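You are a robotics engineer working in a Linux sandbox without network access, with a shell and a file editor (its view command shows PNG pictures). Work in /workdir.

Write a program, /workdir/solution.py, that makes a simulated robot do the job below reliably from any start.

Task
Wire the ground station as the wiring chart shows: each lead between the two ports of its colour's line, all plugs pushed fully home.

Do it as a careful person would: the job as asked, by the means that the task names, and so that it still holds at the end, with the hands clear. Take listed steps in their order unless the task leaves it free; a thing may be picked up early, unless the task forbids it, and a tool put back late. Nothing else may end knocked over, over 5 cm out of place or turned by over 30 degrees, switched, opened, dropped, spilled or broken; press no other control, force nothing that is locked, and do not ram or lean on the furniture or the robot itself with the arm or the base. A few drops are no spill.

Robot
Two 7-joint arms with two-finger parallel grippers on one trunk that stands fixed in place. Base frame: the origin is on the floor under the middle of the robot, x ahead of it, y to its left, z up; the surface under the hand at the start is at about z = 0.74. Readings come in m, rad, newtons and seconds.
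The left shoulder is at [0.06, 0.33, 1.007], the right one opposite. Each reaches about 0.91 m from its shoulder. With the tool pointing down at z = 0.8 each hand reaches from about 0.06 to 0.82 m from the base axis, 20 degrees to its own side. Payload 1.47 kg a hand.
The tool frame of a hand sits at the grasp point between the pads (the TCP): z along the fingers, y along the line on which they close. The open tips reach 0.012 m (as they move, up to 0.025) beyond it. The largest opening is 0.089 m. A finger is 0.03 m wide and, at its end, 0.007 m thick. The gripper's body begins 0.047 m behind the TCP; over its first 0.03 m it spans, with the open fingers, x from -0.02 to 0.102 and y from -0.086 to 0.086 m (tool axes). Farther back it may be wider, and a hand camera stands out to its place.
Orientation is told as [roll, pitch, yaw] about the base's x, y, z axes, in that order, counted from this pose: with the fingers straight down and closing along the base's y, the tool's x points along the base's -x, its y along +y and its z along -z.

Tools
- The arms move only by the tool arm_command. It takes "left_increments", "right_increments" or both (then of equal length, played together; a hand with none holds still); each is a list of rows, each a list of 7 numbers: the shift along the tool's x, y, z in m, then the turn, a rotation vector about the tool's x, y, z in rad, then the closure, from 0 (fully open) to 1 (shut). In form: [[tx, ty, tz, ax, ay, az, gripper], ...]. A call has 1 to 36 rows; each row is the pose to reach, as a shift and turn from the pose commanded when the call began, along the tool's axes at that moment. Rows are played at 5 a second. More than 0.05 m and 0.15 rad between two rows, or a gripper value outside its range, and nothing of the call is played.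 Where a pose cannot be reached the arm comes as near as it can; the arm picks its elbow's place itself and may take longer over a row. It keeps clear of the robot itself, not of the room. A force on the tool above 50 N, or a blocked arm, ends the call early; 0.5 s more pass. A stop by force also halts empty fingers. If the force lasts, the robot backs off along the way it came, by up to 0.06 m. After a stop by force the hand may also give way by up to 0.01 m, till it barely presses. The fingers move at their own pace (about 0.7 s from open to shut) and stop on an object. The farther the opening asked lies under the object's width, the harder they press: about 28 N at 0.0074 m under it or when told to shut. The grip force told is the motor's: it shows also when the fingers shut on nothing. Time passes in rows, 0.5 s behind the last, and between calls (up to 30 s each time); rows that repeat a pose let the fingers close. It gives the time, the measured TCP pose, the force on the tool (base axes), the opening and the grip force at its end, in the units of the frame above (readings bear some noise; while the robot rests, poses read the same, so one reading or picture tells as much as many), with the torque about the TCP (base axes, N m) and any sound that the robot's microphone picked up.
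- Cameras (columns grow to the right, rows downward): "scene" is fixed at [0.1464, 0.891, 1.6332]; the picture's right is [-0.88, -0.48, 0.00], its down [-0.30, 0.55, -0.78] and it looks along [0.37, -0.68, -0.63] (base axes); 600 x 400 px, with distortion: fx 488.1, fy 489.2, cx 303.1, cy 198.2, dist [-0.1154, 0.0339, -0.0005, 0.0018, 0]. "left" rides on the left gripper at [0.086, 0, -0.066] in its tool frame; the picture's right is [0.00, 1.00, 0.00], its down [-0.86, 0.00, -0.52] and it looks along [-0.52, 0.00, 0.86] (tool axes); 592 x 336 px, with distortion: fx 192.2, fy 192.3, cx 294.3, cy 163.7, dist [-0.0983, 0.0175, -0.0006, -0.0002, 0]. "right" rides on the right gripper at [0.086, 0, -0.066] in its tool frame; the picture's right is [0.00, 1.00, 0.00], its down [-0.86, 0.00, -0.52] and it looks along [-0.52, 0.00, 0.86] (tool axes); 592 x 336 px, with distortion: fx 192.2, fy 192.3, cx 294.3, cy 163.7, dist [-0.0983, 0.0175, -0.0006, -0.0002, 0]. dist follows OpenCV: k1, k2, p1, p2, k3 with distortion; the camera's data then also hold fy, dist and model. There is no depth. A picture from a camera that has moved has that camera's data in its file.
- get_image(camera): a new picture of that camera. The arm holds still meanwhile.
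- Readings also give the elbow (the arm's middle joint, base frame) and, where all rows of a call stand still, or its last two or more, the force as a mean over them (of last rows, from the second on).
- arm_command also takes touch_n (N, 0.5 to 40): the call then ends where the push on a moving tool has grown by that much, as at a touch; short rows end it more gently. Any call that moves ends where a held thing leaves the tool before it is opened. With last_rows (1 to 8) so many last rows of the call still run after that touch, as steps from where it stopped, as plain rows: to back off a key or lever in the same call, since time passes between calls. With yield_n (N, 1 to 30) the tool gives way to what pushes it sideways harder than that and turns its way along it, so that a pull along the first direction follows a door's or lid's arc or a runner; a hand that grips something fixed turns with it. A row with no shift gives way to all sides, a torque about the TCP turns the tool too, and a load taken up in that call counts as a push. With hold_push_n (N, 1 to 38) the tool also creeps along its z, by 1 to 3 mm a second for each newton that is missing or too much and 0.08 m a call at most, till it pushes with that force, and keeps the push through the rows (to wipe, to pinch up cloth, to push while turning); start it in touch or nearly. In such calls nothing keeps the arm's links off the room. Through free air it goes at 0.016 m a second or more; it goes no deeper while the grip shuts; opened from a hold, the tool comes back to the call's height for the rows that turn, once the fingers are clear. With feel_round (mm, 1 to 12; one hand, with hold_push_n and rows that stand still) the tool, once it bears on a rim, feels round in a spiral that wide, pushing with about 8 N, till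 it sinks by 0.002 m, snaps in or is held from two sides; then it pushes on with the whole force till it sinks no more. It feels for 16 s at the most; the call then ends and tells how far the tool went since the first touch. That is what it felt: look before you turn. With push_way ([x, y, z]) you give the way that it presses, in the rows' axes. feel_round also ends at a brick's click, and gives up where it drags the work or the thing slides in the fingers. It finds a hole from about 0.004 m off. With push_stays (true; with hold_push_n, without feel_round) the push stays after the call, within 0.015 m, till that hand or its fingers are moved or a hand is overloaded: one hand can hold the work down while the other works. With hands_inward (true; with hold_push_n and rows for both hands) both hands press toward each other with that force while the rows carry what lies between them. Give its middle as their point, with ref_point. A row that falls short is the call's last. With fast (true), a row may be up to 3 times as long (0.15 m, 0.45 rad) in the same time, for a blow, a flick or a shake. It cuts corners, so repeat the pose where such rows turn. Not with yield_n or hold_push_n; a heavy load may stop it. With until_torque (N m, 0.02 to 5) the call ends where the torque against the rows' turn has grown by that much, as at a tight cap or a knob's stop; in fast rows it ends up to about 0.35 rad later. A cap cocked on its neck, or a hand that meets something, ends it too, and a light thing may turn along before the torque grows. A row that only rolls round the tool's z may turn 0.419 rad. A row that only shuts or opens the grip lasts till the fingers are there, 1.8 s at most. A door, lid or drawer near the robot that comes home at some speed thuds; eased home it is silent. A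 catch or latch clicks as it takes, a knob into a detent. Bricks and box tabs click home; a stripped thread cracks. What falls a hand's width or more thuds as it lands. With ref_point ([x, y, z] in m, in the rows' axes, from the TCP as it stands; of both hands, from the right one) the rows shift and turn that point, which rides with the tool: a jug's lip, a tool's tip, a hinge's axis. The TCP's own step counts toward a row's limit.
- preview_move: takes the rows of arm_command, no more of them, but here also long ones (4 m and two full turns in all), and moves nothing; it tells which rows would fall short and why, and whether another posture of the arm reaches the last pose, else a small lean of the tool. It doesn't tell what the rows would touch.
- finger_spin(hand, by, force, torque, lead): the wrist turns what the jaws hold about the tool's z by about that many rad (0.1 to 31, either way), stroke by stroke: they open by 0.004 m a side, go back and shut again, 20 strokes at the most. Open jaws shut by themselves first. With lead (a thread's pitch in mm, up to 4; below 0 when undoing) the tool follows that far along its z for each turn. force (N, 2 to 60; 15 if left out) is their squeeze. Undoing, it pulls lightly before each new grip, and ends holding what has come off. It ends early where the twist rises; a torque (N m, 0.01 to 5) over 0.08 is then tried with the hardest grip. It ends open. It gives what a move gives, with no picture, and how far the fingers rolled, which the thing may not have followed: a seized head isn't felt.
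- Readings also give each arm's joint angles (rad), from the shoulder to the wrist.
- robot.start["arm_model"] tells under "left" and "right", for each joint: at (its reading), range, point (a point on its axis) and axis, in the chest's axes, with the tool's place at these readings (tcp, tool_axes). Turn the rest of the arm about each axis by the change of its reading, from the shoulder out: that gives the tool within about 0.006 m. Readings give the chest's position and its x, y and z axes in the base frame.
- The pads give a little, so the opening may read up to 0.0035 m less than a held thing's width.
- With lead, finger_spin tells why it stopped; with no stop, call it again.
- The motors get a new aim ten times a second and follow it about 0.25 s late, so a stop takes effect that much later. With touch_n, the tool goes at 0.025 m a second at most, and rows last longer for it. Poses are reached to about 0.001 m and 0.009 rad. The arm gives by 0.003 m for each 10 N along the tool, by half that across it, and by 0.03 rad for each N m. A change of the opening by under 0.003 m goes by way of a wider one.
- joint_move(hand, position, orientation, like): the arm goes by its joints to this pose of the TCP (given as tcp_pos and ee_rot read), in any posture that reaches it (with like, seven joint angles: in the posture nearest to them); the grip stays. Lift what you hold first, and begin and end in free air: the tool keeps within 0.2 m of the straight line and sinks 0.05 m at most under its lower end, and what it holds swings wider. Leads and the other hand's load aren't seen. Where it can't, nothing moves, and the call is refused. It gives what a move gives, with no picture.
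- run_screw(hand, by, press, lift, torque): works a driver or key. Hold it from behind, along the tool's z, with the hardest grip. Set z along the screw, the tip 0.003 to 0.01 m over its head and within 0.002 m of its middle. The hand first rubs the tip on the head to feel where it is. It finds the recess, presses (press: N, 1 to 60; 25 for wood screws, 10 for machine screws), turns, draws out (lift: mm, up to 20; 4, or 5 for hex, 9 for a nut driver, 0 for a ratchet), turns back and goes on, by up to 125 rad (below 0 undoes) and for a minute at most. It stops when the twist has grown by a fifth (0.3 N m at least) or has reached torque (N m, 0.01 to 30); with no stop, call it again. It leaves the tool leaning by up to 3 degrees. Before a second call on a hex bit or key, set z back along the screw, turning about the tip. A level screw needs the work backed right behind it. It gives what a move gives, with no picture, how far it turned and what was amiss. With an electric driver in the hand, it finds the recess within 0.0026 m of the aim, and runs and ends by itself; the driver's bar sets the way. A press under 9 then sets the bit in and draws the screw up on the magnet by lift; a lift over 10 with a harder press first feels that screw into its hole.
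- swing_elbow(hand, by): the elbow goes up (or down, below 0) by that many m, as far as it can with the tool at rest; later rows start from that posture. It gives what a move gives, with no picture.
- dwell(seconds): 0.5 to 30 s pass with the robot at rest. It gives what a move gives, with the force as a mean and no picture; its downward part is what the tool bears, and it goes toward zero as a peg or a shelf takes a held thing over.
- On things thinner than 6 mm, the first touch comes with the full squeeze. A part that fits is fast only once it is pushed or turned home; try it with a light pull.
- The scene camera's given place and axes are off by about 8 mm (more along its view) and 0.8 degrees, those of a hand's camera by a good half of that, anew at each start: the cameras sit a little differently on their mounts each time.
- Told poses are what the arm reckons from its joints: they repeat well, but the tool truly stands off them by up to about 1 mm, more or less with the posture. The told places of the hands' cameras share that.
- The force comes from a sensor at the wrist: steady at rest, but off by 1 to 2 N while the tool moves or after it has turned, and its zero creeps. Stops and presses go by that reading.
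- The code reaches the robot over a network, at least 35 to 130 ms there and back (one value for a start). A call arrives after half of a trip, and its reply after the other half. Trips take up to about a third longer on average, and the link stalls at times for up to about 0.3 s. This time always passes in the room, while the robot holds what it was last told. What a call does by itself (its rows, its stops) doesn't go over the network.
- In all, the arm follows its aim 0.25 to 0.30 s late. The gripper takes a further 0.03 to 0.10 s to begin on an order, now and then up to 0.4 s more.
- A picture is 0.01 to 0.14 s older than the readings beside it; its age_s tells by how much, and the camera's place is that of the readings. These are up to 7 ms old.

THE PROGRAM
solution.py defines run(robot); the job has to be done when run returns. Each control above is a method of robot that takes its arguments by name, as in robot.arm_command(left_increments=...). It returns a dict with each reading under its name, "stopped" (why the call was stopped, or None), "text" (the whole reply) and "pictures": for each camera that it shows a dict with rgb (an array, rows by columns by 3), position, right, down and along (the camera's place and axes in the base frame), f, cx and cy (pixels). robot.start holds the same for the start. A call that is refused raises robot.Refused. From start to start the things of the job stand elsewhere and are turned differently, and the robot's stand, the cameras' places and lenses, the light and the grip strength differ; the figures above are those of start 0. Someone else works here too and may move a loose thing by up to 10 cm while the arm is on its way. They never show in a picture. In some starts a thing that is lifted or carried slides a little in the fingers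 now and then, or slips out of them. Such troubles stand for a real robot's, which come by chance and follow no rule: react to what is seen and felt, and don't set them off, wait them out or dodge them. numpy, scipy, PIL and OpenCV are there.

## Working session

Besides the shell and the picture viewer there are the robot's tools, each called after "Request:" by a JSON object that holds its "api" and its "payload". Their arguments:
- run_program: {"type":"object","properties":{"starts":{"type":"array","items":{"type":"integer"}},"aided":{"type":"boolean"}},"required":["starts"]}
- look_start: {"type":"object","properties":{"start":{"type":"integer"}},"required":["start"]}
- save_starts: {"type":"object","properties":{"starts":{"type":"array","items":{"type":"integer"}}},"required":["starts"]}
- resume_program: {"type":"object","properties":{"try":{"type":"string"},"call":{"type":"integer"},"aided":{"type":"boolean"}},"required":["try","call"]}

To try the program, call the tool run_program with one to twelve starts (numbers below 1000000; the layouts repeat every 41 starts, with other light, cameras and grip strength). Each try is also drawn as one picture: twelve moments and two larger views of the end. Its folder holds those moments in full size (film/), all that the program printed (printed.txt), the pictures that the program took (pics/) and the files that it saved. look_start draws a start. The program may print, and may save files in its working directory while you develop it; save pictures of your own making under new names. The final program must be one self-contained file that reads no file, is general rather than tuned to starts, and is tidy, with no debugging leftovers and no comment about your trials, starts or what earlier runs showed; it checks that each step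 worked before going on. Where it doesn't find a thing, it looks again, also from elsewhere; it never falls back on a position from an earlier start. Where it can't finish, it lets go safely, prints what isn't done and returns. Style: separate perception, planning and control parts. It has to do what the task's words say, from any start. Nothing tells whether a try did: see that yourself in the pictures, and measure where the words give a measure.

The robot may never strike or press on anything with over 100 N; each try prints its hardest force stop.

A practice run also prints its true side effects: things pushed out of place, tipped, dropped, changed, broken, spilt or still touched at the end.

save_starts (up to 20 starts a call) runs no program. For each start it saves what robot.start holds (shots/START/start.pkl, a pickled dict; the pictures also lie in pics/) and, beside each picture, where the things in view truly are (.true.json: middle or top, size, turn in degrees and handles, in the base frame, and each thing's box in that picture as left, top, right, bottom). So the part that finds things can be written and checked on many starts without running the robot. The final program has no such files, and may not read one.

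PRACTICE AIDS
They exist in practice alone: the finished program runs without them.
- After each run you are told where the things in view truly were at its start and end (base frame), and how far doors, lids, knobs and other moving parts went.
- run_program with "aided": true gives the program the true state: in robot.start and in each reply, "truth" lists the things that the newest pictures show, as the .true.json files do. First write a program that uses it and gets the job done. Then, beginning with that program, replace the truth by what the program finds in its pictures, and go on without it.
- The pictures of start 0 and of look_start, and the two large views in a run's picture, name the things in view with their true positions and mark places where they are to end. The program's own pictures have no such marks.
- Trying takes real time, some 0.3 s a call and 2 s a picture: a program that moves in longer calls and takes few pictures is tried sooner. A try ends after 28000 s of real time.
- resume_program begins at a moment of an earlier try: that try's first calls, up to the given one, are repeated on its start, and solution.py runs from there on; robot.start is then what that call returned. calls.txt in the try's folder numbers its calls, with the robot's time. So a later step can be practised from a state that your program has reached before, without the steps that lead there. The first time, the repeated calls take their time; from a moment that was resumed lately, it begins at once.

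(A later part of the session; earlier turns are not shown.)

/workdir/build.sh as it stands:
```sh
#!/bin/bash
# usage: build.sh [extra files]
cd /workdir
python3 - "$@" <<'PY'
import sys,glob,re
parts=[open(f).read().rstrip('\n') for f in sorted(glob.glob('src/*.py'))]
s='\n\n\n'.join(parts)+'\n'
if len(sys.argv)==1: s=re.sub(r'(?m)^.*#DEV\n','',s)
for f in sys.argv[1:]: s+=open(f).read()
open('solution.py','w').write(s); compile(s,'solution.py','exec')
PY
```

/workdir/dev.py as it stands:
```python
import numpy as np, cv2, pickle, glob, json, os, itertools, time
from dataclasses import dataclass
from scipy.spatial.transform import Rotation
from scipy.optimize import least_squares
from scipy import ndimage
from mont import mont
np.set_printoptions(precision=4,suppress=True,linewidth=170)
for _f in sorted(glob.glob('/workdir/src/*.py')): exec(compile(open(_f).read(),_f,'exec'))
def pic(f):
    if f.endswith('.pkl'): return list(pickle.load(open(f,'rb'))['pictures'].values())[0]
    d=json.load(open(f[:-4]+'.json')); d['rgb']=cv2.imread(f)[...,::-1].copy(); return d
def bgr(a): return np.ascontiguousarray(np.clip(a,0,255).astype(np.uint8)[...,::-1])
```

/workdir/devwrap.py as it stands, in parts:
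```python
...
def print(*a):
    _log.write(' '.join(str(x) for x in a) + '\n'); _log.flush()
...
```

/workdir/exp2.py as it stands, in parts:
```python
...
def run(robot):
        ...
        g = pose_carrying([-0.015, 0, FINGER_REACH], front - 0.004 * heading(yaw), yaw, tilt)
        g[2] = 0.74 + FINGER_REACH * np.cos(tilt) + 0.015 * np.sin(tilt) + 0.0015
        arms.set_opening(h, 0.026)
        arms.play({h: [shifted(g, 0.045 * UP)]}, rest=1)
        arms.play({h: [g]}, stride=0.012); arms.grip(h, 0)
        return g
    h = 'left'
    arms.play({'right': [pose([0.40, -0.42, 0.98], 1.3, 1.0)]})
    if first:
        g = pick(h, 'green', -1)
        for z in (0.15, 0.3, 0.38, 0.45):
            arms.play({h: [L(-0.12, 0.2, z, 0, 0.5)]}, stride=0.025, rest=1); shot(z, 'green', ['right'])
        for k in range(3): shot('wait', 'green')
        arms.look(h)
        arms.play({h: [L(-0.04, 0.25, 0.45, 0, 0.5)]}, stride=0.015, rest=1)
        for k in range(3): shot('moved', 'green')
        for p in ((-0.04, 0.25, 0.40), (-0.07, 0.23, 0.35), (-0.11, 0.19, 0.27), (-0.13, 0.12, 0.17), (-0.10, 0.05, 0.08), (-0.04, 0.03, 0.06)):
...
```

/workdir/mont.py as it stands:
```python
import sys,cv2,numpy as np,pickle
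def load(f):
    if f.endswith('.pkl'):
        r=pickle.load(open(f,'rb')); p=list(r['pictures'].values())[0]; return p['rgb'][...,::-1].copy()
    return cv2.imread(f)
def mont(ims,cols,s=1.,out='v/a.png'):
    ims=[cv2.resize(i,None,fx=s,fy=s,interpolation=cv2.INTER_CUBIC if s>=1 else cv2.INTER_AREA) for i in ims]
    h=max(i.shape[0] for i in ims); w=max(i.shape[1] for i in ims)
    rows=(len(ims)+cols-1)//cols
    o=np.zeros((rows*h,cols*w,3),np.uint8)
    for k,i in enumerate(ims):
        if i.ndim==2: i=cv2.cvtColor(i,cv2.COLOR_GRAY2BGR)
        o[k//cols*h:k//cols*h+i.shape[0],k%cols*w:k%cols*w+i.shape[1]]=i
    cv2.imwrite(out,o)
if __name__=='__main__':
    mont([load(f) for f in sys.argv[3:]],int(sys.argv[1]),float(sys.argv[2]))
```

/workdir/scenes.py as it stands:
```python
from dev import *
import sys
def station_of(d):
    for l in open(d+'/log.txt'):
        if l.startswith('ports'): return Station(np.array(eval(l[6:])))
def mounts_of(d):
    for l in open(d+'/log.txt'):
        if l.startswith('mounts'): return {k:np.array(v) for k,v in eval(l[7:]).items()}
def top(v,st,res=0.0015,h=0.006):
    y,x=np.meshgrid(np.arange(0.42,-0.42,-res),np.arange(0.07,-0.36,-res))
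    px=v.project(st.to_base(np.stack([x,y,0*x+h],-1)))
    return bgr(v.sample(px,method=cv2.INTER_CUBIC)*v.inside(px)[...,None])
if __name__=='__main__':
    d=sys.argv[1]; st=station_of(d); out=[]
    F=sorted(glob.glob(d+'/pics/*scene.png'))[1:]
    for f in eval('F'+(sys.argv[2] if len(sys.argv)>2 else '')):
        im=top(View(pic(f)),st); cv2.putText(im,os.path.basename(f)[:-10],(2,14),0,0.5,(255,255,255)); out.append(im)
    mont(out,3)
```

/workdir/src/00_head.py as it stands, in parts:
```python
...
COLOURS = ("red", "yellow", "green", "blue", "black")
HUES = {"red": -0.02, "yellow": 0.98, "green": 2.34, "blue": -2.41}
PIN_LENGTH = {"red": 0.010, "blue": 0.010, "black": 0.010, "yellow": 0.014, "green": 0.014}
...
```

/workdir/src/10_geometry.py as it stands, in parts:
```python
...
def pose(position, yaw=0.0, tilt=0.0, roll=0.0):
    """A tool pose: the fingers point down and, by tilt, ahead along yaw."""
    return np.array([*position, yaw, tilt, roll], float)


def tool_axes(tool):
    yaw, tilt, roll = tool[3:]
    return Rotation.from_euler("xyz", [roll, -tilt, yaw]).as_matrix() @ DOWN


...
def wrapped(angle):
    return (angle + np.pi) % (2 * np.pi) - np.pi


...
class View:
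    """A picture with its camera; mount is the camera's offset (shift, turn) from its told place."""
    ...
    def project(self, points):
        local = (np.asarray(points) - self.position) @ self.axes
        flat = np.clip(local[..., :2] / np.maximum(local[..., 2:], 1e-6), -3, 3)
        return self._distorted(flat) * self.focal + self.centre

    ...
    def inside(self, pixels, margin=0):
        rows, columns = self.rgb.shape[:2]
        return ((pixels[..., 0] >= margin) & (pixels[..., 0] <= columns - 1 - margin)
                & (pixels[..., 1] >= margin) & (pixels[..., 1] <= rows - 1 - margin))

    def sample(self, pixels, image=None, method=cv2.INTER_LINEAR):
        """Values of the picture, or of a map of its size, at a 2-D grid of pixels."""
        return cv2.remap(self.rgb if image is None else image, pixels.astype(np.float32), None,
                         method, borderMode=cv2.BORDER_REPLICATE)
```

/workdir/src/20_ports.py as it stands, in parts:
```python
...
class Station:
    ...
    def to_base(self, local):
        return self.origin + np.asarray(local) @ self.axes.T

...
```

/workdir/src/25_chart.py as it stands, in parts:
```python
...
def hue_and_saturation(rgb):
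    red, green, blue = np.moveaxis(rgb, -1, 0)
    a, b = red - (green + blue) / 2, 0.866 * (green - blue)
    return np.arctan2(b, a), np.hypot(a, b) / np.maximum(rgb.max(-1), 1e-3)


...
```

Request:
{"api": "run_program", "payload": {"starts": [4,45], "aided": true}}

```text
start 4: the program ran to its end; ended at 35 s after 50 calls; force stops 0; side effects: none; picture: runs/008_start4/film.png
truly, at the start (base frame, m): red lead middle [0.353, 0.039, 0.743]; red plug middle [0.466, 0.091, 0.746], turned -78.0 degrees; red plug middle [0.477, 0.04, 0.746], turned -78.0 degrees; blue lead middle [0.307, -0.191, 0.743]; blue plug middle [0.425, -0.15, 0.746], turned -83.0 degrees; blue plug middle [0.431, -0.202, 0.746], turned -83.0 degrees; black lead middle [0.411, 0.201, 0.743]; black plug middle [0.534, 0.186, 0.746], turned -109.0 degrees; black plug middle [0.517, 0.137, 0.746], turned -109.0 degrees; yellow lead middle [0.398, -0.099, 0.743]; yellow plug middle [0.517, -0.058, 0.746], turned -83.0 degrees; yellow plug middle [0.524, -0.11, 0.746], turned -83.0 degrees; green lead middle [0.413, 0.265, 0.743]; green plug middle [0.532, 0.307, 0.746], turned -82.0 degrees; green plug middle [0.539, 0.255, 0.746], turned -86.0 degrees; signal booster middle [0.38, 0.504, 0.769], turned -90.0 degrees
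truly, at the end (base frame, m): red lead middle [0.352, 0.039, 0.743]; red plug middle [0.465, 0.091, 0.746], turned -77.0 degrees; red plug middle [0.477, 0.04, 0.746], turned -78.0 degrees; blue lead middle [0.307, -0.191, 0.743]; blue plug middle [0.425, -0.15, 0.746], turned -83.0 degrees; blue plug middle [0.431, -0.202, 0.746], turned -83.0 degrees; black lead middle [0.441, 0.246, 0.743]; black plug middle [0.544, 0.186, 0.746], turned -133.0 degrees; black plug middle [0.521, 0.147, 0.746], turned -133.0 degrees; yellow lead middle [0.398, -0.099, 0.743]; yellow plug middle [0.517, -0.058, 0.746], turned -83.0 degrees; yellow plug middle [0.524, -0.11, 0.746], turned -83.0 degrees; green lead middle [0.389, 0.129, 0.746]; green plug middle [0.433, 0.274, 0.746], turned -42.0 degrees; green plug middle [0.542, 0.095, 0.747], turned -89.0 degrees; signal booster middle [0.38, 0.504, 0.769], turned -90.0 degrees

start 45: the program ran to its end; ended at 38 s after 50 calls; force stops 0; side effects: none; picture: runs/008_start45/film.png
truly, at the start (base frame, m): red lead middle [0.353, 0.039, 0.743]; red plug middle [0.466, 0.09, 0.746], turned -78.0 degrees; red plug middle [0.477, 0.04, 0.746], turned -78.0 degrees; blue lead middle [0.307, -0.191, 0.743]; blue plug middle [0.424, -0.15, 0.746], turned -83.0 degrees; blue plug middle [0.431, -0.202, 0.746], turned -83.0 degrees; black lead middle [0.411, 0.201, 0.743]; black plug middle [0.534, 0.186, 0.746], turned -109.0 degrees; black plug middle [0.517, 0.136, 0.746], turned -109.0 degrees; yellow lead middle [0.398, -0.099, 0.743]; yellow plug middle [0.517, -0.058, 0.746], turned -83.0 degrees; yellow plug middle [0.524, -0.11, 0.746], turned -83.0 degrees; green lead middle [0.413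, 0.265, 0.743]; green plug middle [0.532, 0.306, 0.746], turned -82.0 degrees; green plug middle [0.539, 0.255, 0.746], turned -86.0 degrees; signal booster middle [0.38, 0.504, 0.769], turned -90.0 degrees
truly, at the end (base frame, m): red lead middle [0.354, 0.039, 0.743]; red plug middle [0.468, 0.09, 0.746], turned -78.0 degrees; red plug middle [0.477, 0.04, 0.746], turned -78.0 degrees; blue lead middle [0.307, -0.191, 0.743]; blue plug middle [0.424, -0.15, 0.746], turned -83.0 degrees; blue plug middle [0.431, -0.202, 0.746], turned -83.0 degrees; black lead middle [0.477, 0.27, 0.743]; black plug middle [0.548, 0.185, 0.746], turned -163.0 degrees; black plug middle [0.52, 0.143, 0.746], turned -150.0 degrees; yellow lead middle [0.398, -0.099, 0.743]; yellow plug middle [0.517, -0.058, 0.746], turned -83.0 degrees; yellow plug middle [0.524, -0.11, 0.746], turned -83.0 degrees; green lead middle [0.392, 0.142, 0.751]; green plug middle [0.444, 0.285, 0.748], turned 32.0 degrees; green plug middle [0.542, 0.092, 0.747], turned -90.0 degrees; signal booster middle [0.38, 0.504, 0.769], turned -90.0 degrees
```

```bash
cd /workdir && grep SHOT runs/008_start4/log.txt; tail -32 runs/008_start4/log.txt | grep -v "^right\|^chest" | cut -c1-200; python3 - <<'E'
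from dev import *
d='runs/008_start4'
F=sorted(glob.glob(d+'/pics/*.png'),key=lambda f:int(os.path.basename(f).split('_')[0]))
S=[cv2.imread(f)[:, 130:470] for f in F if 'scene' in f][2:]
S=[S[i] for i in (0,1,2,3,6,9,10,11,12,13,14,16)]
mont(S,4,1.0)
E
```

```text
SHOT 0.15 [([-0.053, 0.246, 0.006], 8.0, 90), ([-0.098, 0.202, 0.13], 0.0, 102)]
SHOT 0.3 [([-0.053, 0.257, 0.007], 105.0, 81), ([-0.099, 0.201, 0.281], 0.0, 102)]
SHOT 0.38 [([-0.063, 0.255, 0.011], 173.0, 62), ([-0.099, 0.201, 0.36], 0.0, 102)]
SHOT 0.45 [([-0.186, 0.168, 0.035], 178.0, 7), ([-0.098, 0.201, 0.43], 0.0, 102)]
SHOT wait [([-0.185, 0.171, 0.033], 181.0, 5), ([-0.098, 0.201, 0.43], 0.0, 102)]
SHOT wait [([-0.185, 0.172, 0.034], 181.0, 4), ([-0.098, 0.201, 0.43], 0.0, 102)]
SHOT wait [([-0.185, 0.172, 0.034], 180.0, 5), ([-0.098, 0.201, 0.43], 0.0, 102)]
SHOT moved [([-0.156, 0.199, 0.044], 196.0, 15), ([-0.018, 0.251, 0.43], 0.0, 102)]
SHOT moved [([-0.155, 0.201, 0.043], 196.0, 15), ([-0.018, 0.251, 0.43], 0.0, 102)]
SHOT moved [([-0.154, 0.201, 0.043], 196.0, 14), ([-0.018, 0.251, 0.43], 0.0, 102)]
SHOT (-0.04, 0.25, 0.4) [([-0.137, 0.221, 0.021], 180.0, 19), ([-0.021, 0.251, 0.378], 0.0, 97)]
SHOT (-0.07, 0.23, 0.35) [([-0.153, 0.225, 0.015], 130.0, 48), ([-0.051, 0.231, 0.328], 0.0, 97)]
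SHOT (-0.11, 0.19, 0.27) [([-0.161, 0.213, 0.008], 93.0, 71), ([-0.091, 0.191, 0.248], 0.0, 97)]
SHOT (-0.13, 0.12, 0.17) [([-0.159, 0.217, 0.006], 27.0, 90), ([-0.11, 0.121, 0.148], 0.0, 98)]
SHOT (-0.1, 0.05, 0.08) [([-0.151, 0.212, 0.006], 44.0, 90), ([-0.08, 0.052, 0.058], 0.0, 98)]
SHOT (-0.04, 0.03, 0.06) [([-0.151, 0.212, 0.006], 45.0, 89), ([-0.022, 0.032, 0.037], 0.0, 98)]
SHOT end [([-0.152, 0.213, 0.006], 48.0, 90), ([-0.043, 0.034, 0.007], 1.0, 81)]
left_elbow: [0.0591, 0.3462, 1.3042]
left hand out of reach, approached as far as the arm can: row 1
  #50 joi t=35.3 real=72 l [0.33,0.4998,1.05] [-0.002,-0.005,0.0] F[0.1,0.0,0.0] w0.0259 e1.17 {'hand': 'left', 'position': [0.33, 0.5, 1.05], 'orientation': [0, 0, 0], 'like': [1.168, -0.674, -0.675,
time: 35.3
left_tcp_pos: [0.33, 0.4998, 1.05]
left_ee_rot: [-0.002, -0.005, 0.0]
left_force: [0.1, 0.0, 0.0]
left_ft_torque: [0.01, 0.01, -0.02]
left_width: 0.0259
left_gripper_force: 0.0
left_joint angles: [0.853, -1.103, -0.819, 2.238, -0.728, 1.768, -2.915]
left_elbow: [-0.0731, 0.54, 1.1709]
```

View /workdir/v/a.png

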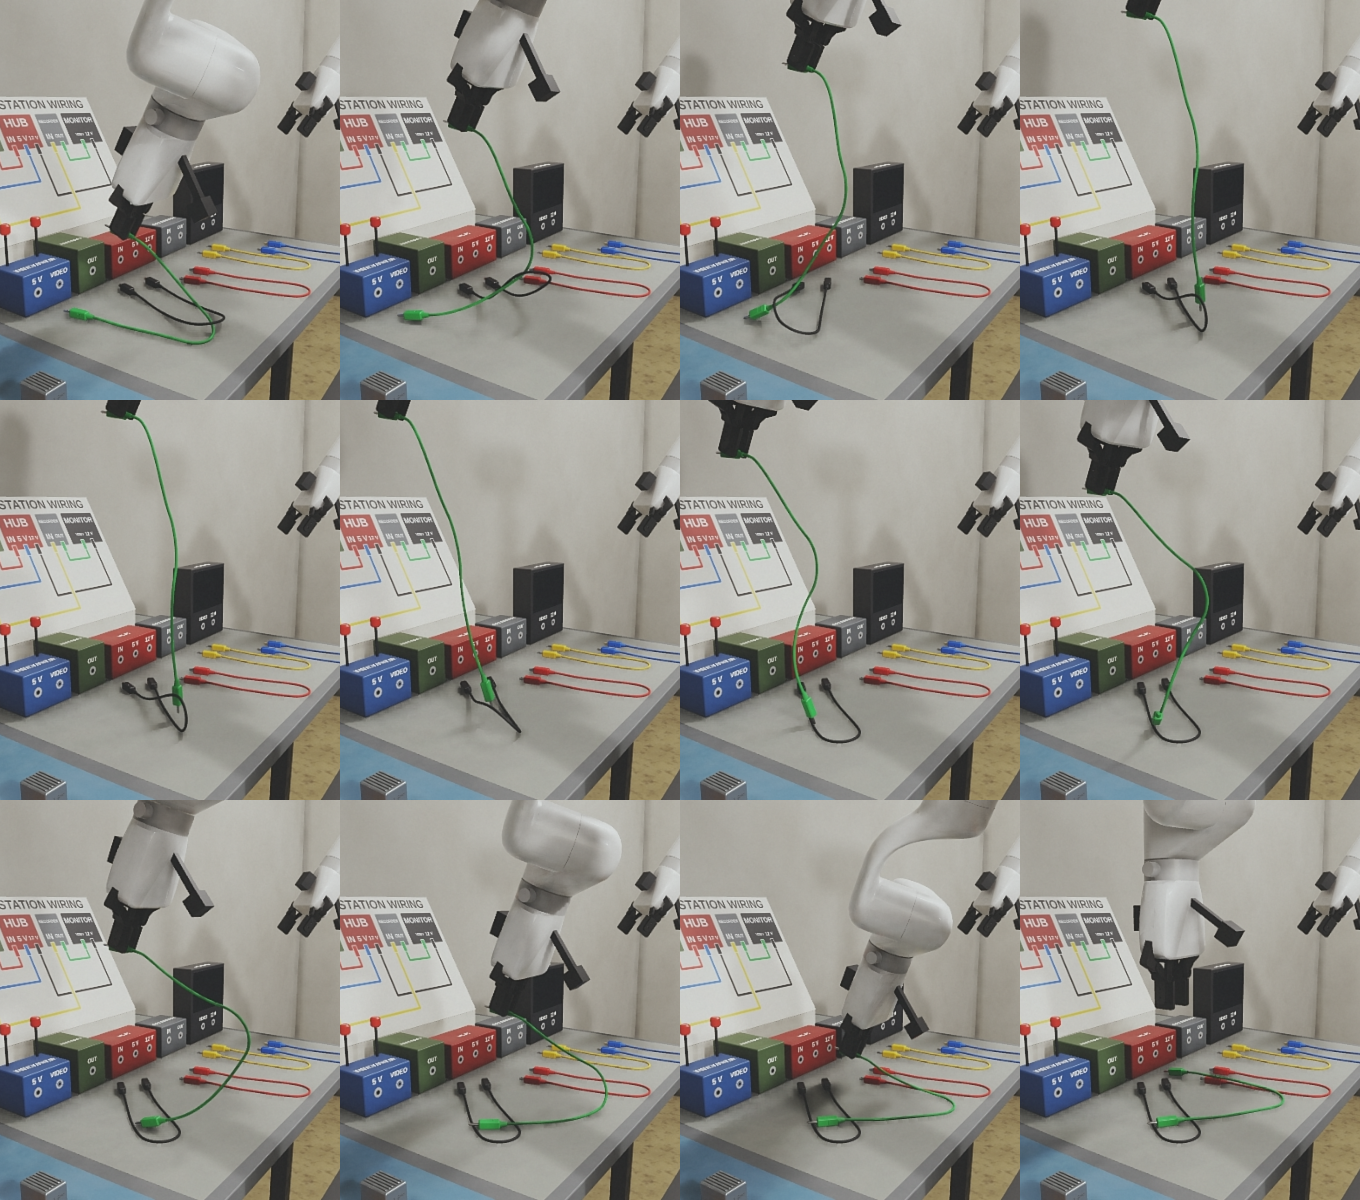

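```bash
cd /workdir && sed -i 's/^    if first:/    if False:/' exp2.py && ./build.sh exp2.py devwrap.py
```

```text
(no output)
```

Request:
{"api": "run_program", "payload": {"starts": [4], "aided": true}}

```text
start 4: the program ran to its end; ended at 64 s after 72 calls; force stops 0; side effects: none; picture: runs/009_start4/film.png
truly, at the start (base frame, m): red lead middle [0.353, 0.039, 0.743]; red plug middle [0.466, 0.091, 0.746], turned -78.0 degrees; red plug middle [0.477, 0.04, 0.746], turned -78.0 degrees; blue lead middle [0.307, -0.191, 0.743]; blue plug middle [0.425, -0.15, 0.746], turned -83.0 degrees; blue plug middle [0.431, -0.202, 0.746], turned -83.0 degrees; black lead middle [0.411, 0.201, 0.743]; black plug middle [0.534, 0.186, 0.746], turned -109.0 degrees; black plug middle [0.517, 0.137, 0.746], turned -109.0 degrees; yellow lead middle [0.398, -0.099, 0.743]; yellow plug middle [0.517, -0.058, 0.746], turned -83.0 degrees; yellow plug middle [0.524, -0.11, 0.746], turned -83.0 degrees; green lead middle [0.413, 0.265, 0.743]; green plug middle [0.532, 0.307, 0.746], turned -82.0 degrees; green plug middle [0.539, 0.255, 0.746], turned -86.0 degrees; signal booster middle [0.38, 0.504, 0.769], turned -90.0 degrees
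truly, at the end (base frame, m): red lead middle [0.34, 0.038, 0.743]; red plug middle [0.445, 0.109, 0.746], turned -82.0 degrees; red plug middle [0.47, 0.019, 0.746], turned -76.0 degrees; blue lead middle [0.307, -0.191, 0.743]; blue plug middle [0.425, -0.15, 0.746], turned -83.0 degrees; blue plug middle [0.431, -0.202, 0.746], turned -83.0 degrees; black lead middle [0.411, 0.201, 0.743]; black plug middle [0.534, 0.186, 0.746], turned -109.0 degrees; black plug middle [0.517, 0.137, 0.746], turned -109.0 degrees; yellow lead middle [0.385, -0.098, 0.743]; yellow plug middle [0.5, -0.041, 0.746], turned -89.0 degrees; yellow plug middle [0.514, -0.123, 0.746], turned -78.0 degrees; green lead middle [0.413, 0.265, 0.743]; green plug middle [0.532, 0.307, 0.746], turned -82.0 degrees; green plug middle [0.539, 0.255, 0.746], turned -86.0 degrees; signal booster middle [0.38, 0.504, 0.769], turned -90.0 degrees
```

```bash
cd /workdir && grep -v image runs/009_start4/log.txt | head -60 | cut -c1-150 | grep -v "^left_\|^right_"; python3 - <<'E'
from dev import *
d='runs/009_start4'
F=sorted(glob.glob(d+'/pics/*.png'),key=lambda f:int(os.path.basename(f).split('_')[0]))
S=[cv2.imread(f)[:, 160:500] for f in F if 'scene' in f][2:]
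S=[S[i] for i in (0,1,2,3,5,6,7,8,11,12,15,17)]
mont(S,4,1.0)
E
```

```text
  #1 arm t=3.2 real=2 r [0.4302,-0.3041,0.9969] [-0.004,-0.632,0.82] F[0.0,-0.1,0.0] w0.0887 e0.91    right hand out of reach, approached as far as th
{'name': 'red lead', 'centre': [0.353, 0.039, 0.743], 'corners': [[0.277, 0.043, 0.742], [0.286, 0.004, 0.742], [0.45, 0.034, 0.746], [0.439, 0.085, 0
  #3 arm t=7.0 real=5 l [0.2699,0.0205,0.8103] [-0.002,0.001,1.787] F[3.5,-4.2,3.6] w0.0347 e1.30    
  #5 arm t=8.1 real=7 l [0.2697,0.0208,0.7736] [0.0,0.001,1.787] F[3.5,-4.4,3.8] w0.0347 e1.29    
  #6 arm t=9.9 real=8 l [0.2699,0.0208,0.7657] [-0.002,0.001,1.787] F[0.0,0.3,0.4] w0.0347 e1.29 {'touch_n': 3}  stopped in row 7 (left hand): the for
  #7 arm t=10.7 real=9 l [0.2699,0.0207,0.7666] [-0.002,0.001,1.787] F[0.0,0.2,0.0] w0.0347 e1.29    
  #8 arm t=12.1 real=12 l [0.2699,0.0208,0.7665] [-0.002,0.001,1.787] F[0.1,0.4,0.0] w0.0032 e1.29    
SHOT grip [([-0.139, 0.025, 0.006], -3.0, 90), ([-0.121, -0.023, 0.006], 19.0, 90)]
  #11 arm t=14.1 real=16 l [0.2994,0.0276,0.8671] [-0.002,0.001,1.787] F[0.0,0.0,-0.9] w0.0032 e1.30    
SHOT (0.03, 0.1) [([-0.142, 0.025, 0.007], 4.0, 85), ([-0.126, -0.025, 0.007], 18.0, 85)]
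  #14 arm t=16.4 real=22 l [0.3673,0.0425,0.9666] [-0.002,0.001,1.787] F[-0.2,0.0,-1.0] w0.0032 e1.30    
SHOT (0.1, 0.2) [([-0.17, 0.025, 0.018], 10.0, 28), ([-0.164, -0.042, 0.017], 11.0, 33)]
  #17 arm t=18.3 real=27 l [0.4356,0.0575,1.0167] [-0.002,0.001,1.787] F[-0.2,-0.1,-1.0] w0.0032 e1.30    
SHOT (0.17, 0.25) [([-0.171, 0.029, 0.056], 12.0, 6), ([-0.158, -0.043, 0.055], 13.0, 7)]
  #20 arm t=19.8 real=31 l [0.4359,0.0577,0.9766] [-0.002,0.001,1.787] F[-0.1,0.2,-1.1] w0.0032 e1.30    
SHOT (0.17, 0.21) [([-0.162, 0.035, 0.02], 13.0, 9), ([-0.145, -0.044, 0.019], 12.0, 12)]
  #23 arm t=21.3 real=35 l [0.3972,0.0493,0.9369] [-0.002,0.001,1.787] F[0.1,0.1,-0.7] w0.0032 e1.30    
SHOT (0.13, 0.17) [([-0.157, 0.044, 0.016], 21.0, 39), ([-0.137, -0.047, 0.016], 5.0, 39)]
  #26 arm t=23.3 real=40 l [0.3287,0.0341,0.8565] [-0.002,0.001,1.787] F[0.0,0.1,-0.5] w0.0032 e1.30    
SHOT (0.06, 0.09) [([-0.145, 0.048, 0.007], -26.0, 90), ([-0.123, -0.046, 0.006], 54.0, 90)]
  #29 arm t=25.4 real=45 l [0.2699,0.0209,0.7702] [-0.002,0.001,1.787] F[-0.1,0.2,-0.3] w0.0032 e1.29    
SHOT (0.0, 0.004) [([-0.141, 0.048, 0.006], 10.0, 90), ([-0.116, -0.042, 0.006], 13.0, 90)]
  #32 arm t=26.7 real=48 l [0.27,0.0209,0.7702] [-0.002,0.001,1.787] F[0.1,0.2,0.0] w0.0301 e1.29    
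  #33 arm t=30.9 real=50 l [0.445,0.0212,0.9301] [-0.002,0.003,0.002] F[-3.3,4.5,-3.6] w0.0301 e1.29    
SHOT end [([-0.14, 0.048, 0.006], 8.0, 90), ([-0.115, -0.042, 0.006], 14.0, 90)]
  #36 arm t=33.6 real=54 l [0.4166,0.2879,0.9616] [0.005,-0.632,-0.815] F[-7.3,5.0,-4.8] w0.0301 e0.90 r [0.3344,-0.069,0.9406] [-0.005,0.0,-0.005] F[
{'name': 'yellow lead', 'centre': [0.398, -0.099, 0.743], 'corners': [[0.323, -0.088, 0.742], [0.328, -0.128, 0.742], [0.494, -0.113, 0.746], [0.488, 
  #38 arm t=37.8 real=57 r [0.3134,-0.1085,0.8102] [-0.003,-0.002,-1.443] F[0.2,0.0,-0.5] w0.0347 e1.23    
  #40 arm t=38.8 real=59 r [0.3136,-0.1082,0.772] [-0.003,-0.003,-1.443] F[0.0,0.2,-0.2] w0.0347 e1.23    
  #41 arm t=40.6 real=60 r [0.3136,-0.1083,0.7644] [-0.001,-0.002,-1.443] F[-0.3,-0.1,0.5] w0.0347 e1.23 {'touch_n': 3}  stopped in row 6 (right hand)
  #42 arm t=41.4 real=60 r [0.3135,-0.1082,0.7656] [-0.003,-0.002,-1.443] F[-0.2,0.0,0.2] w0.0347 e1.23    
  #43 arm t=42.8 real=63 r [0.3134,-0.1081,0.7655] [-0.004,-0.002,-1.447] F[-0.1,0.1,0.1] w0.0032 e1.23    
SHOT grip [([-0.086, -0.122, 0.006], -5.0, 90), ([-0.073, -0.172, 0.006], 14.0, 90)]
  #46 arm t=44.9 real=68 r [0.3432,-0.1049,0.8659] [-0.004,-0.002,-1.449] F[0.3,-0.1,-0.8] w0.0032 e1.23    
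SHOT (0.03, 0.1) [([-0.092, -0.122, 0.006], -1.0, 87), ([-0.078, -0.173, 0.007], 14.0, 85)]
  #49 arm t=47.1 real=74 r [0.4129,-0.0956,0.9654] [-0.004,-0.002,-1.447] F[-0.1,-0.4,-0.7] w0.0032 e1.24    
SHOT (0.1, 0.2) [([-0.114, -0.118, 0.019], 9.0, 31), ([-0.098, -0.18, 0.019], 10.0, 32)]
  #52 arm t=49.0 real=79 r [0.4819,-0.0871,1.0152] [-0.004,-0.002,-1.447] F[0.0,-0.4,-0.8] w0.0032 e1.24    
SHOT (0.17, 0.25) [([-0.119, -0.116, 0.053], 9.0, 6), ([-0.108, -0.186, 0.053], 7.0, 5)]
  #55 arm t=50.5 real=83 r [0.4826,-0.0868,0.9752] [-0.002,-0.002,-1.447] F[-0.1,-0.1,-0.2] w0.0032 e1.23    
SHOT (0.17, 0.21) [([-0.109, -0.109, 0.021], 11.0, 17), ([-0.098, -0.192, 0.021], 5.0, 18)]
  #58 arm t=52.0 real=87 r [0.4424,-0.0923,0.9356] [-0.002,-0.002,-1.449] F[-0.1,-0.1,0.0] w0.0032 e1.23    
SHOT (0.13, 0.17) [([-0.104, -0.104, 0.018], 16.0, 39), ([-0.09, -0.194, 0.017], -2.0, 42)]
  #61 arm t=54.1 real=92 r [0.3731,-0.1008,0.855] [-0.004,-0.002,-1.449] F[0.4,0.2,-0.1] w0.0032 e1.23    
SHOT (0.06, 0.09) [([-0.092, -0.105, 0.008], -26.0, 90), ([-0.038, -0.177, 0.007], 11.0, 85)]
  #64 arm t=56.1 real=97 r [0.3134,-0.1079,0.7693] [-0.004,-0.002,-1.449] F[0.1,-0.1,0.0] w0.0032 e1.23    
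SHOT (0.0, 0.004) [([-0.087, -0.103, 0.006], 2.0, 90), ([-0.072, -0.184, 0.006], 10.0, 90)]
  #67 arm t=57.4 real=100 r [0.3133,-0.1079,0.7693] [-0.004,-0.002,-1.447] F[0.3,-0.1,0.0] w0.0301 e1.23    
  #68 arm t=61.2 real=102 r [0.4444,-0.1079,0.9301] [-0.002,-0.002,-0.002] F[-0.1,-0.2,0.3] w0.0301 e1.18    
SHOT end [([-0.085, -0.102, 0.006], 1.0, 90), ([-0.07, -0.184, 0.006], 12.0, 90)]
  #71 swi t=62.2 real=104 l [0.4168,0.2891,0.9618] [0.0,-0.629,-0.81] F[-6.8,5.0,-5.0] w0.0301 e0.90 {'hand': 'left', 'by': 0.2}   
time: 62.2
```

View /workdir/v/a.png

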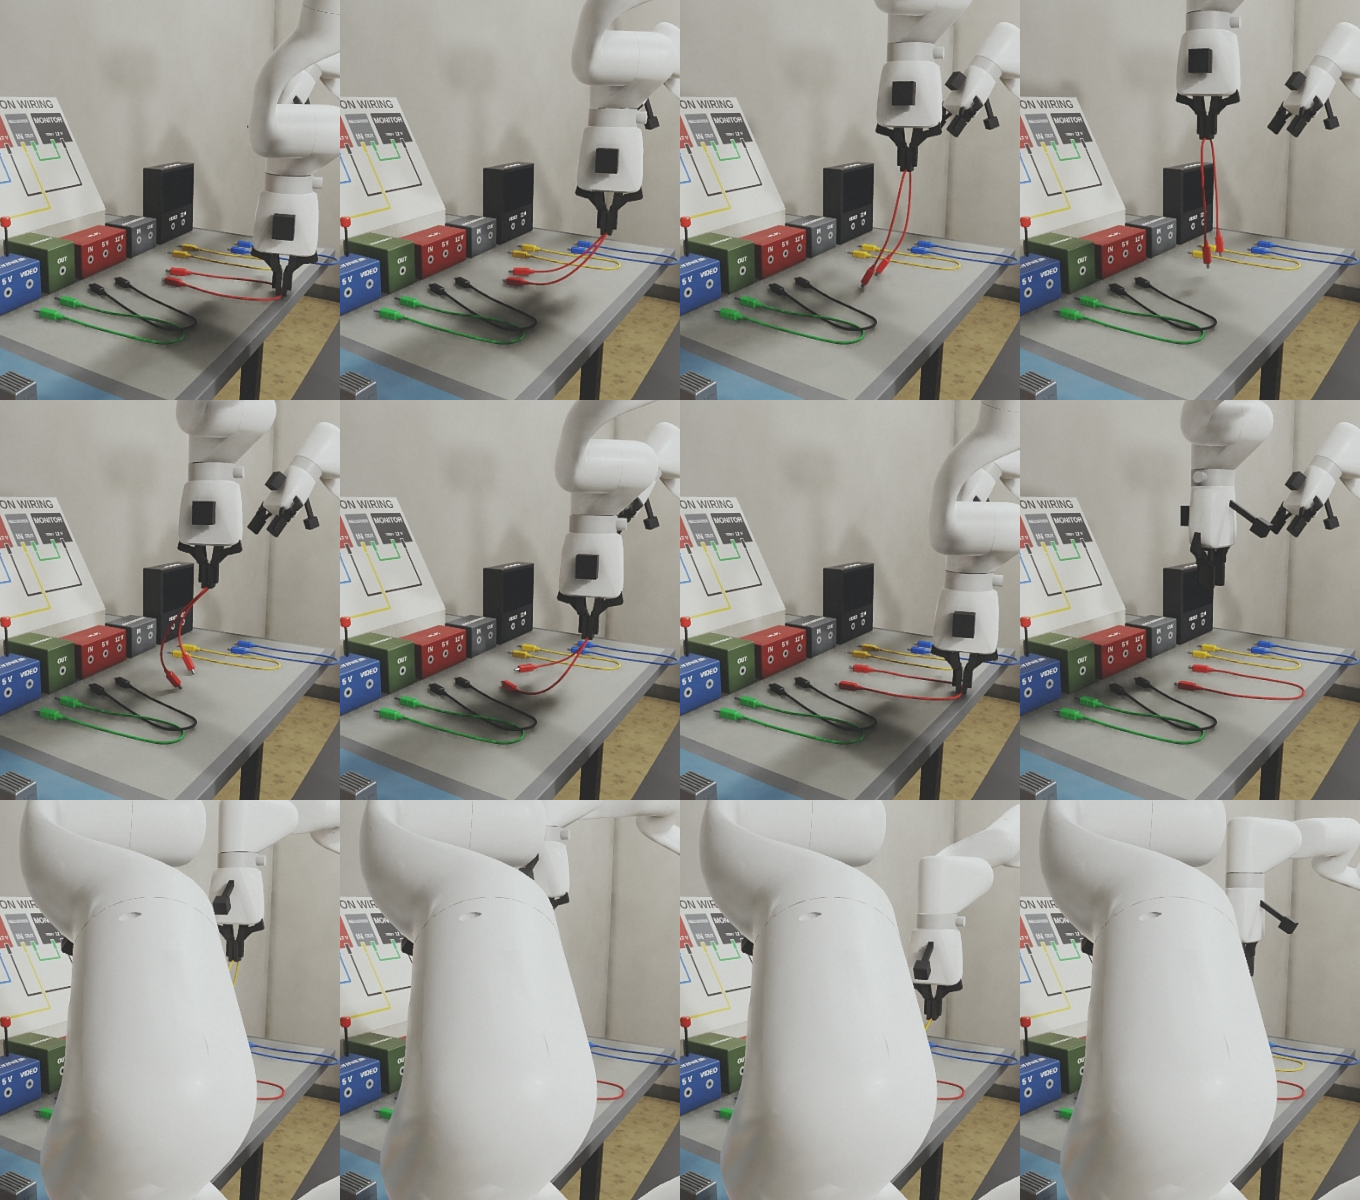

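```bash
cd /workdir && python3 - <<'E'
from scenes import *
for s in (2,3,4,11):
    d=f'runs/007_start{s}'; st=station_of(d); face=round(st.origin[0]/0.005)*0.005
    L=[json.loads(l) for l in open(d+'/truth.jsonl')]
    H={}
    for l in L:
        for t in l.get('truth') or []:
            if 'plug' in t['name'] and abs(t['centre'][2]-0.774)<0.004 and t['centre'][0]>face-0.02:
                n=int(np.abs(st.ports[:,1]-t['centre'][1]).argmin()); c=t['name'].split()[0]
                v=(round((face-t['centre'][0]-(0.015-PIN_LENGTH[c]/2))*1000),t['yaw']+90,t['tilt'])
                if not H.get(n) or H[n][-1][1]!=v: H.setdefault(n,[]).append((l['n'],v))
    print(s,face)
    for n,h in H.items(): print('  ',n,' '.join(f'#{a}:{b[0]}mm,{b[1]:.0f},{b[2]}' for a,b in h[:14]))
E
grep -h -A3 "^PROBE" runs/007_start2/log.txt | cut -c1-140 | head -24
```

```text
2 0.535
   9 #44:6mm,0,90 #45:0mm,0,91 #46:0mm,0,90 #184:0mm,-1,90 #188:2mm,-4,88 #248:2mm,-4,89 #300:2mm,-3,89
   1 #135:6mm,0,91 #136:0mm,0,90 #330:1mm,0,90
   6 #163:5mm,0,90 #164:0mm,0,90 #183:0mm,-1,90 #334:0mm,0,90 #381:0mm,-1,90
   0 #220:8mm,0,87 #221:1mm,0,87 #248:1mm,0,88 #268:1mm,1,91 #269:1mm,2,92
   4 #248:7mm,-1,90 #249:0mm,-1,91 #250:0mm,-1,90 #386:1mm,-4,90 #388:1mm,-3,90
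   8 #305:8mm,0,89 #306:0mm,0,90 #307:0mm,-1,90 #330:0mm,0,90
   7 #361:6mm,0,90 #362:0mm,0,90
   2 #389:6mm,0,91 #390:0mm,0,90
   3 #417:6mm,0,89 #418:0mm,0,89
3 0.635
   9 #44:6mm,0,92 #45:0mm,0,92 #151:0mm,-2,91
   5 #73:0mm,1,90 #153:1mm,-13,89 #154:2mm,-10,90 #155:2mm,-6,90 #171:2mm,-5,90 #175:2mm,-4,90 #366:2mm,-3,88
   1 #100:6mm,0,90 #101:0mm,0,90 #175:0mm,1,90 #397:0mm,0,90 #443:0mm,1,90
   6 #128:5mm,0,89 #129:0mm,0,90 #394:0mm,-1,90 #443:1mm,-11,87 #445:1mm,-11,88 #446:1mm,-10,89 #448:1mm,-5,89 #449:1mm,-7,88 #451:1mm,1,91
   0 #178:5mm,1,89 #179:0mm,0,90 #207:0mm,1,90
   4 #206:6mm,0,90 #207:0mm,0,90 #361:0mm,0,93 #363:0mm,-1,93 #389:1mm,0,94 #390:1mm,-1,94 #392:1mm,-1,93 #394:1mm,-4,90 #443:1mm,-4,91 #445:1mm,-3,92 #446:1mm,-1,93 #447:1mm,0,94 #448:1mm,7,92 #449:1mm,2,92
   8 #235:4mm,0,94 #236:4mm,0,91
   2 #397:5mm,0,91 #398:0mm,0,91
4 0.585
   9 #44:6mm,0,90 #45:0mm,0,90
   5 #93:6mm,0,91 #94:0mm,0,91 #316:1mm,2,99 #317:1mm,3,99 #319:2mm,2,95 #321:1mm,8,94 #322:2mm,4,92 #337:2mm,3,103 #338:2mm,4,98 #340:2mm,2,95 #342:2mm,11,93 #343:2mm,4,92 #359:2mm,4,100 #361:2mm,2,95
   1 #121:5mm,0,89 #122:0mm,0,89 #149:0mm,0,90 #379:1mm,0,98 #382:1mm,-1,96 #384:1mm,0,94 #385:1mm,0,91 #400:1mm,1,99 #401:1mm,1,98 #403:1mm,0,94 #405:1mm,1,93 #406:1mm,0,89 #421:1mm,0,98 #424:1mm,0,91
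   4 #296:6mm,0,91 #297:0mm,0,90 #319:3mm,4,101 #321:3mm,-1,99 #322:3mm,0,93 #340:4mm,2,96 #342:4mm,-2,100 #343:4mm,0,94 #445:6mm,8,100 #464:6mm,9,100
11 0.635
   9 #44:6mm,0,90 #45:0mm,0,90
   1 #142:6mm,0,89 #143:0mm,0,89 #167:0mm,0,90 #335:0mm,1,90
   6 #171:5mm,0,86 #172:5mm,0,90 #202:5mm,-1,90 #388:5mm,-1,92 #391:7mm,-4,89 #393:7mm,-3,90 #394:7mm,0,89 #435:7mm,1,89 #472:7mm,-2,90 #473:7mm,-3,91 #475:7mm,-4,92
   0 #206:6mm,0,90 #207:0mm,0,90 #254:1mm,0,98 #255:1mm,0,100 #257:1mm,0,99 #259:2mm,3,89 #365:2mm,6,89 #391:2mm,6,90 #414:2mm,5,90
   4 #234:7mm,0,86 #235:1mm,0,86 #236:1mm,1,88 #279:1mm,1,89 #365:1mm,3,89 #409:1mm,3,93 #412:1mm,2,93 #415:1mm,2,88 #430:1mm,2,93 #436:1mm,2,88 #451:1mm,2,93 #457:1mm,2,92
   8 #312:6mm,0,90 #313:0mm,-1,90 #365:0mm,0,90 #367:0mm,-1,90
PROBE [-6.3855 -0.2475 -0.6254]
  #45 arm t=48.0 real=82 r [0.5062,-0.258,0.7976] [0.003,-0.413,-0.003] F[-0.4,-0.7,0.1] w0.0122 e1.29 {'touch_n': 17} snap stopped in row 1
SEAT [ 0.0145 -0.2475 -0.7254] snap
  #46 arm t=49.2 real=84 r [0.5072,-0.258,0.7985] [0.005,-0.421,-0.003] F[0.2,-0.4,0.0] w0.024 e1.29    
--
PROBE [-4.88   -0.1875 -0.485 ]
  #136 arm t=143.9 real=219 l [0.5099,0.2363,0.7971] [0.002,-0.267,0.0] F[-0.6,0.3,0.4] w0.0122 e1.08 {'touch_n': 17} snap stopped in row 11
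SEAT [ 1.02   -0.1875  0.115 ] snap
  #137 arm t=145.2 real=221 l [0.51,0.2364,0.797] [0.0,-0.279,0.002] F[0.2,-0.1,0.1] w0.024 e1.08    
--
PROBE [-5.3639  0.0738 -0.1754]
  #164 arm t=179.3 real=286 r [0.5083,-0.0699,0.7975] [-0.004,-0.276,-0.003] F[-1.1,-0.3,-0.7] w0.0122 e1.27 {'touch_n': 17} snap stopped in
SEAT [ 0.2361 -0.1262 -0.0754] snap
  #165 arm t=180.5 real=287 r [0.5087,-0.0691,0.7984] [-0.002,-0.285,-0.005] F[0.0,0.3,-0.2] w0.024 e1.27    
--
PROBE [-8.9199 -0.2729  0.1775]
  #193 arm t=216.9 real=362 l [0.5021,0.2804,0.7975] [0.007,-0.248,-0.009] F[-1.0,0.0,0.4] w0.0125 e1.29 {'touch_n': 17}  stopped in row 8 (
SEAT [-7.4199 -0.0729 -1.5225] 
  #194 arm t=218.2 real=365 l [0.5021,0.2806,0.7973] [0.007,-0.248,-0.007] F[0.2,0.0,0.2] w0.024 e1.29    
--
PROBE [-7.3199 -0.0729  0.9275]
  #221 arm t=248.7 real=416 l [0.5095,0.2803,0.7976] [0.007,-0.276,-0.004] F[-0.5,0.1,-0.1] w0.0122 e1.29 {'touch_n': 17} snap stopped in ro
SEAT [ 0.3801 -0.1729  0.8275] snap
  #222 arm t=249.9 real=417 l [0.5105,0.2805,0.7975] [0.007,-0.276,-0.004] F[0.1,0.0,0.5] w0.024 e1.29    
```

```bash
cd /workdir && cat >> scenes.py <<'E'

def load_run(d):
    """list of dict(n,hand,file,tool,width,truth) for each get_image"""
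    F=sorted(glob.glob(d+'/pics/*.png'),key=lambda f:int(os.path.basename(f).split('_')[0]))
    F=[f for f in F if not os.path.basename(f).startswith('000_')]
    out=[];last=None
    for l in map(json.loads,open(d+'/truth.jsonl')):
        if 'left_tcp_pos' in l: last=l
        if l['call']=='get_image' and len(out)<len(F):
            h=l['kw']['camera']; r=dict(n=l['n'],hand=h,file=F[len(out)],truth=l.get('truth'))
            if h!='scene':
                ro,pi,ya=last[h+'_ee_rot']; r.update(tool=pose(last[h+'_tcp_pos'],ya,-pi,ro),width=last[h+'_width'])
            out.append(r)
    return out
E
python3 - <<'E'
from scenes import *
ims=[]
def boxes(w):
    reach=0.0255-0.0135*(w/0.0888)**3; d=reach-0.0255
    B=[]
    for s in (1,-1):
        B.append([(x,s*y,z+d) for x in(-0.017,0.017) for y,z in ((w/2-0.002,0.0275),(w/2+0.009,0.0275),(w/2+0.019,-0.005),(w/2-0.002,-0.03),(w/2+0.022,-0.03))])
        B.append([(x,s*y,z) for x in(-0.017,0.017) for y,z in ((w/2+0.0,-0.012+d),(w/2+0.03,-0.014+d),(w/2+0.048,-0.047),(0.01,-0.06),(w/2+0.048,-0.06))])
    B.append([(x,y,z) for x in (-0.026,0.026) for y in (-0.05,0.05) for z in (-0.06,-0.075)])
    return B
for s in (2,3,4):
    d=f'runs/007_start{s}'; M=mounts_of(d); R=load_run(d)
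    a=R[13]; b=[r for r in R if abs(r.get('width',0)-0.026)<0.002][1]; c=[r for r in R if abs(r.get('width',1)-0.0121)<0.002][3]
    for r in (a,b):
        v=View(pic(r['file']),M[r['hand']]); im=bgr(v.rgb**0.7*5.5)
        for B in boxes(r['width']):
            px=v.project(r['tool'][:3]+np.array(B)@tool_axes(r['tool']).T)
            cv2.polylines(im,[cv2.convexHull(px.astype(np.int32))],True,(255,0,255))
        ims.append(im[::-1,::-1].copy()[:220])
mont(ims,2,1.2)
E
```

```text
(no output)
```

View /workdir/v/a.png

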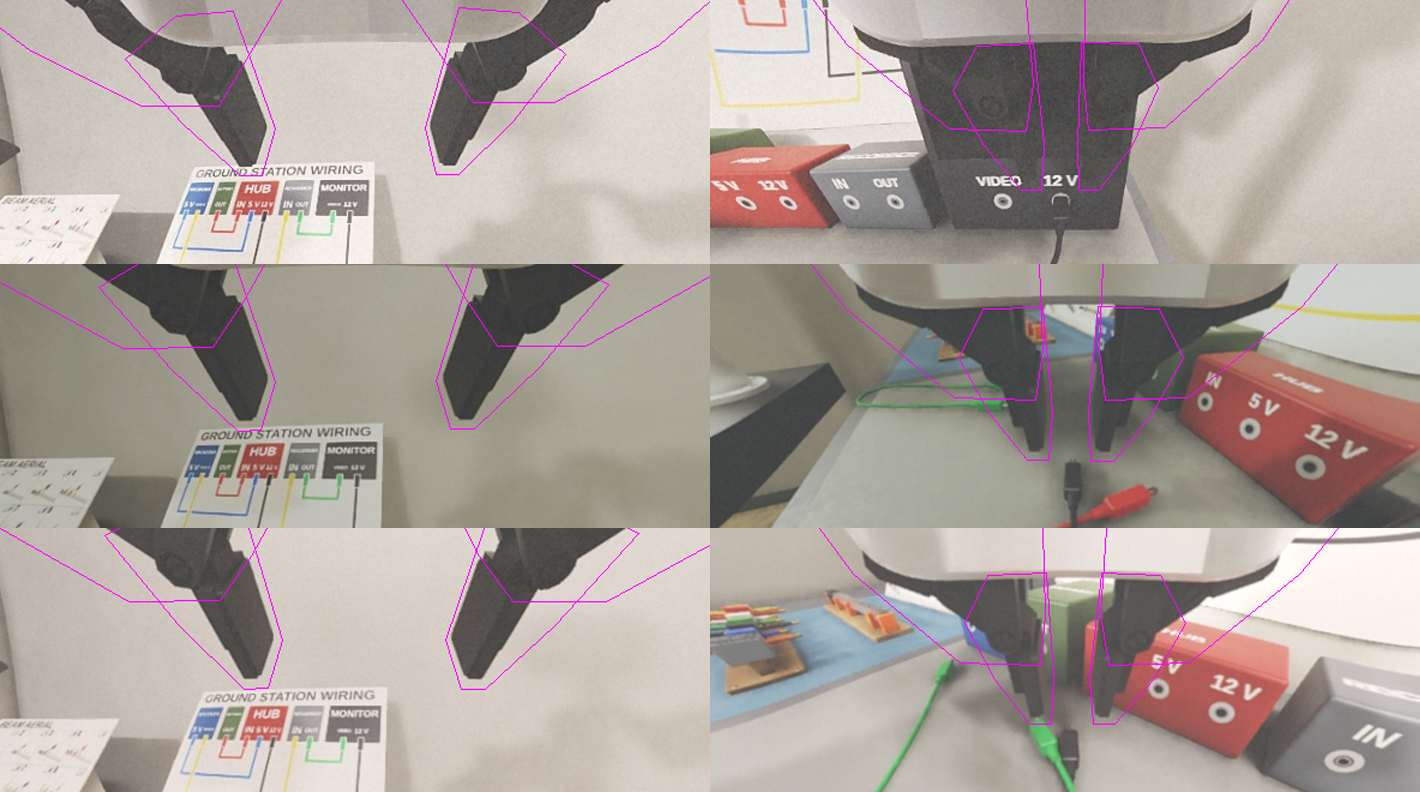

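```bash
cd /workdir && cat > src/30_leads.py <<'E'
# ============================================================================ perception: leads

GRIPPER_OUTLINE = np.array([(x, side * y, z) for side in (1, -1) for x, y, z in (
    (0.017, 0.024, 0.028), (0.017, 0.043, -0.014), (0.022, 0.066, -0.045), (0.028, 0.05, -0.045),
    (0.022, 0.06, -0.066))])


def colour_strengths(rgb, white, span):
    """For each colour, how clearly each pixel shows a thing of it that is narrower than span pixels."""
    kernel = np.ones((span, span), np.uint8)
    shade = cv2.GaussianBlur(rgb, (0, 0), 0.6) / white
    hue, saturation = hue_and_saturation(shade + 0.05)
    strengths = {}
    for colour, middle in HUES.items():
        strength = saturation * np.clip((0.62 - np.abs(wrapped(hue - middle))) / 0.3, 0, 1)
        strengths[colour] = cv2.morphologyEx(strength, cv2.MORPH_TOPHAT, kernel) / 0.56
    value = shade.max(2)
    ground = cv2.morphologyEx(cv2.GaussianBlur(value, (0, 0), 1.5), cv2.MORPH_CLOSE, kernel)
    strengths["black"] = (1 - value / np.maximum(ground, 0.05)) / 0.66 * np.clip((0.3 - saturation) / 0.1, 0, 1)
    return [strengths[colour] for colour in COLOURS]
E
cat > t4.py <<'E'
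from scenes import *
PAL=np.array([(0,0,255),(0,255,255),(0,200,0),(255,60,0),(0,0,0)])
ims=[]
for s,ks in ((2,(17,19,21,22)),(3,(17,18,32,33)),(4,(16,17,32,33)),(11,(17,18,31,33))):
    d=f'runs/007_start{s}'; M=mounts_of(d); R=load_run(d); st=station_of(d)
    for k in ks[1:]:
        r=R[k]
        if r['hand']=='scene': r=R[k-2]
        v=View(pic(r['file']),M[r['hand']])
        g=np.stack(np.meshgrid(np.arange(-0.3,-0.02,0.01),np.arange(-0.3,0.3,0.01),0),-1).reshape(1,-1,3)
        px=v.project(st.to_base(g)); ok=v.inside(px)&(px[...,1]<175); white=np.median(v.sample(px)[ok],0)
        S=np.array(colour_strengths(v.rgb,white,int(192*0.034/(v.position[2]-0.74))|1))
        o=np.full(v.rgb.shape,200.); a=np.clip(S.max(0),0,1); a=np.where(a>0.5,1,a*0.7)[...,None]; o=o*(1-a)+a*PAL[S.argmax(0)]
        ims+= [bgr(v.rgb)[::-1,::-1][70:,96:496],o.astype(np.uint8)[::-1,::-1][70:,96:496]]
mont(ims,4,1)
E
python3 t4.py
```

```text
(no output)
```

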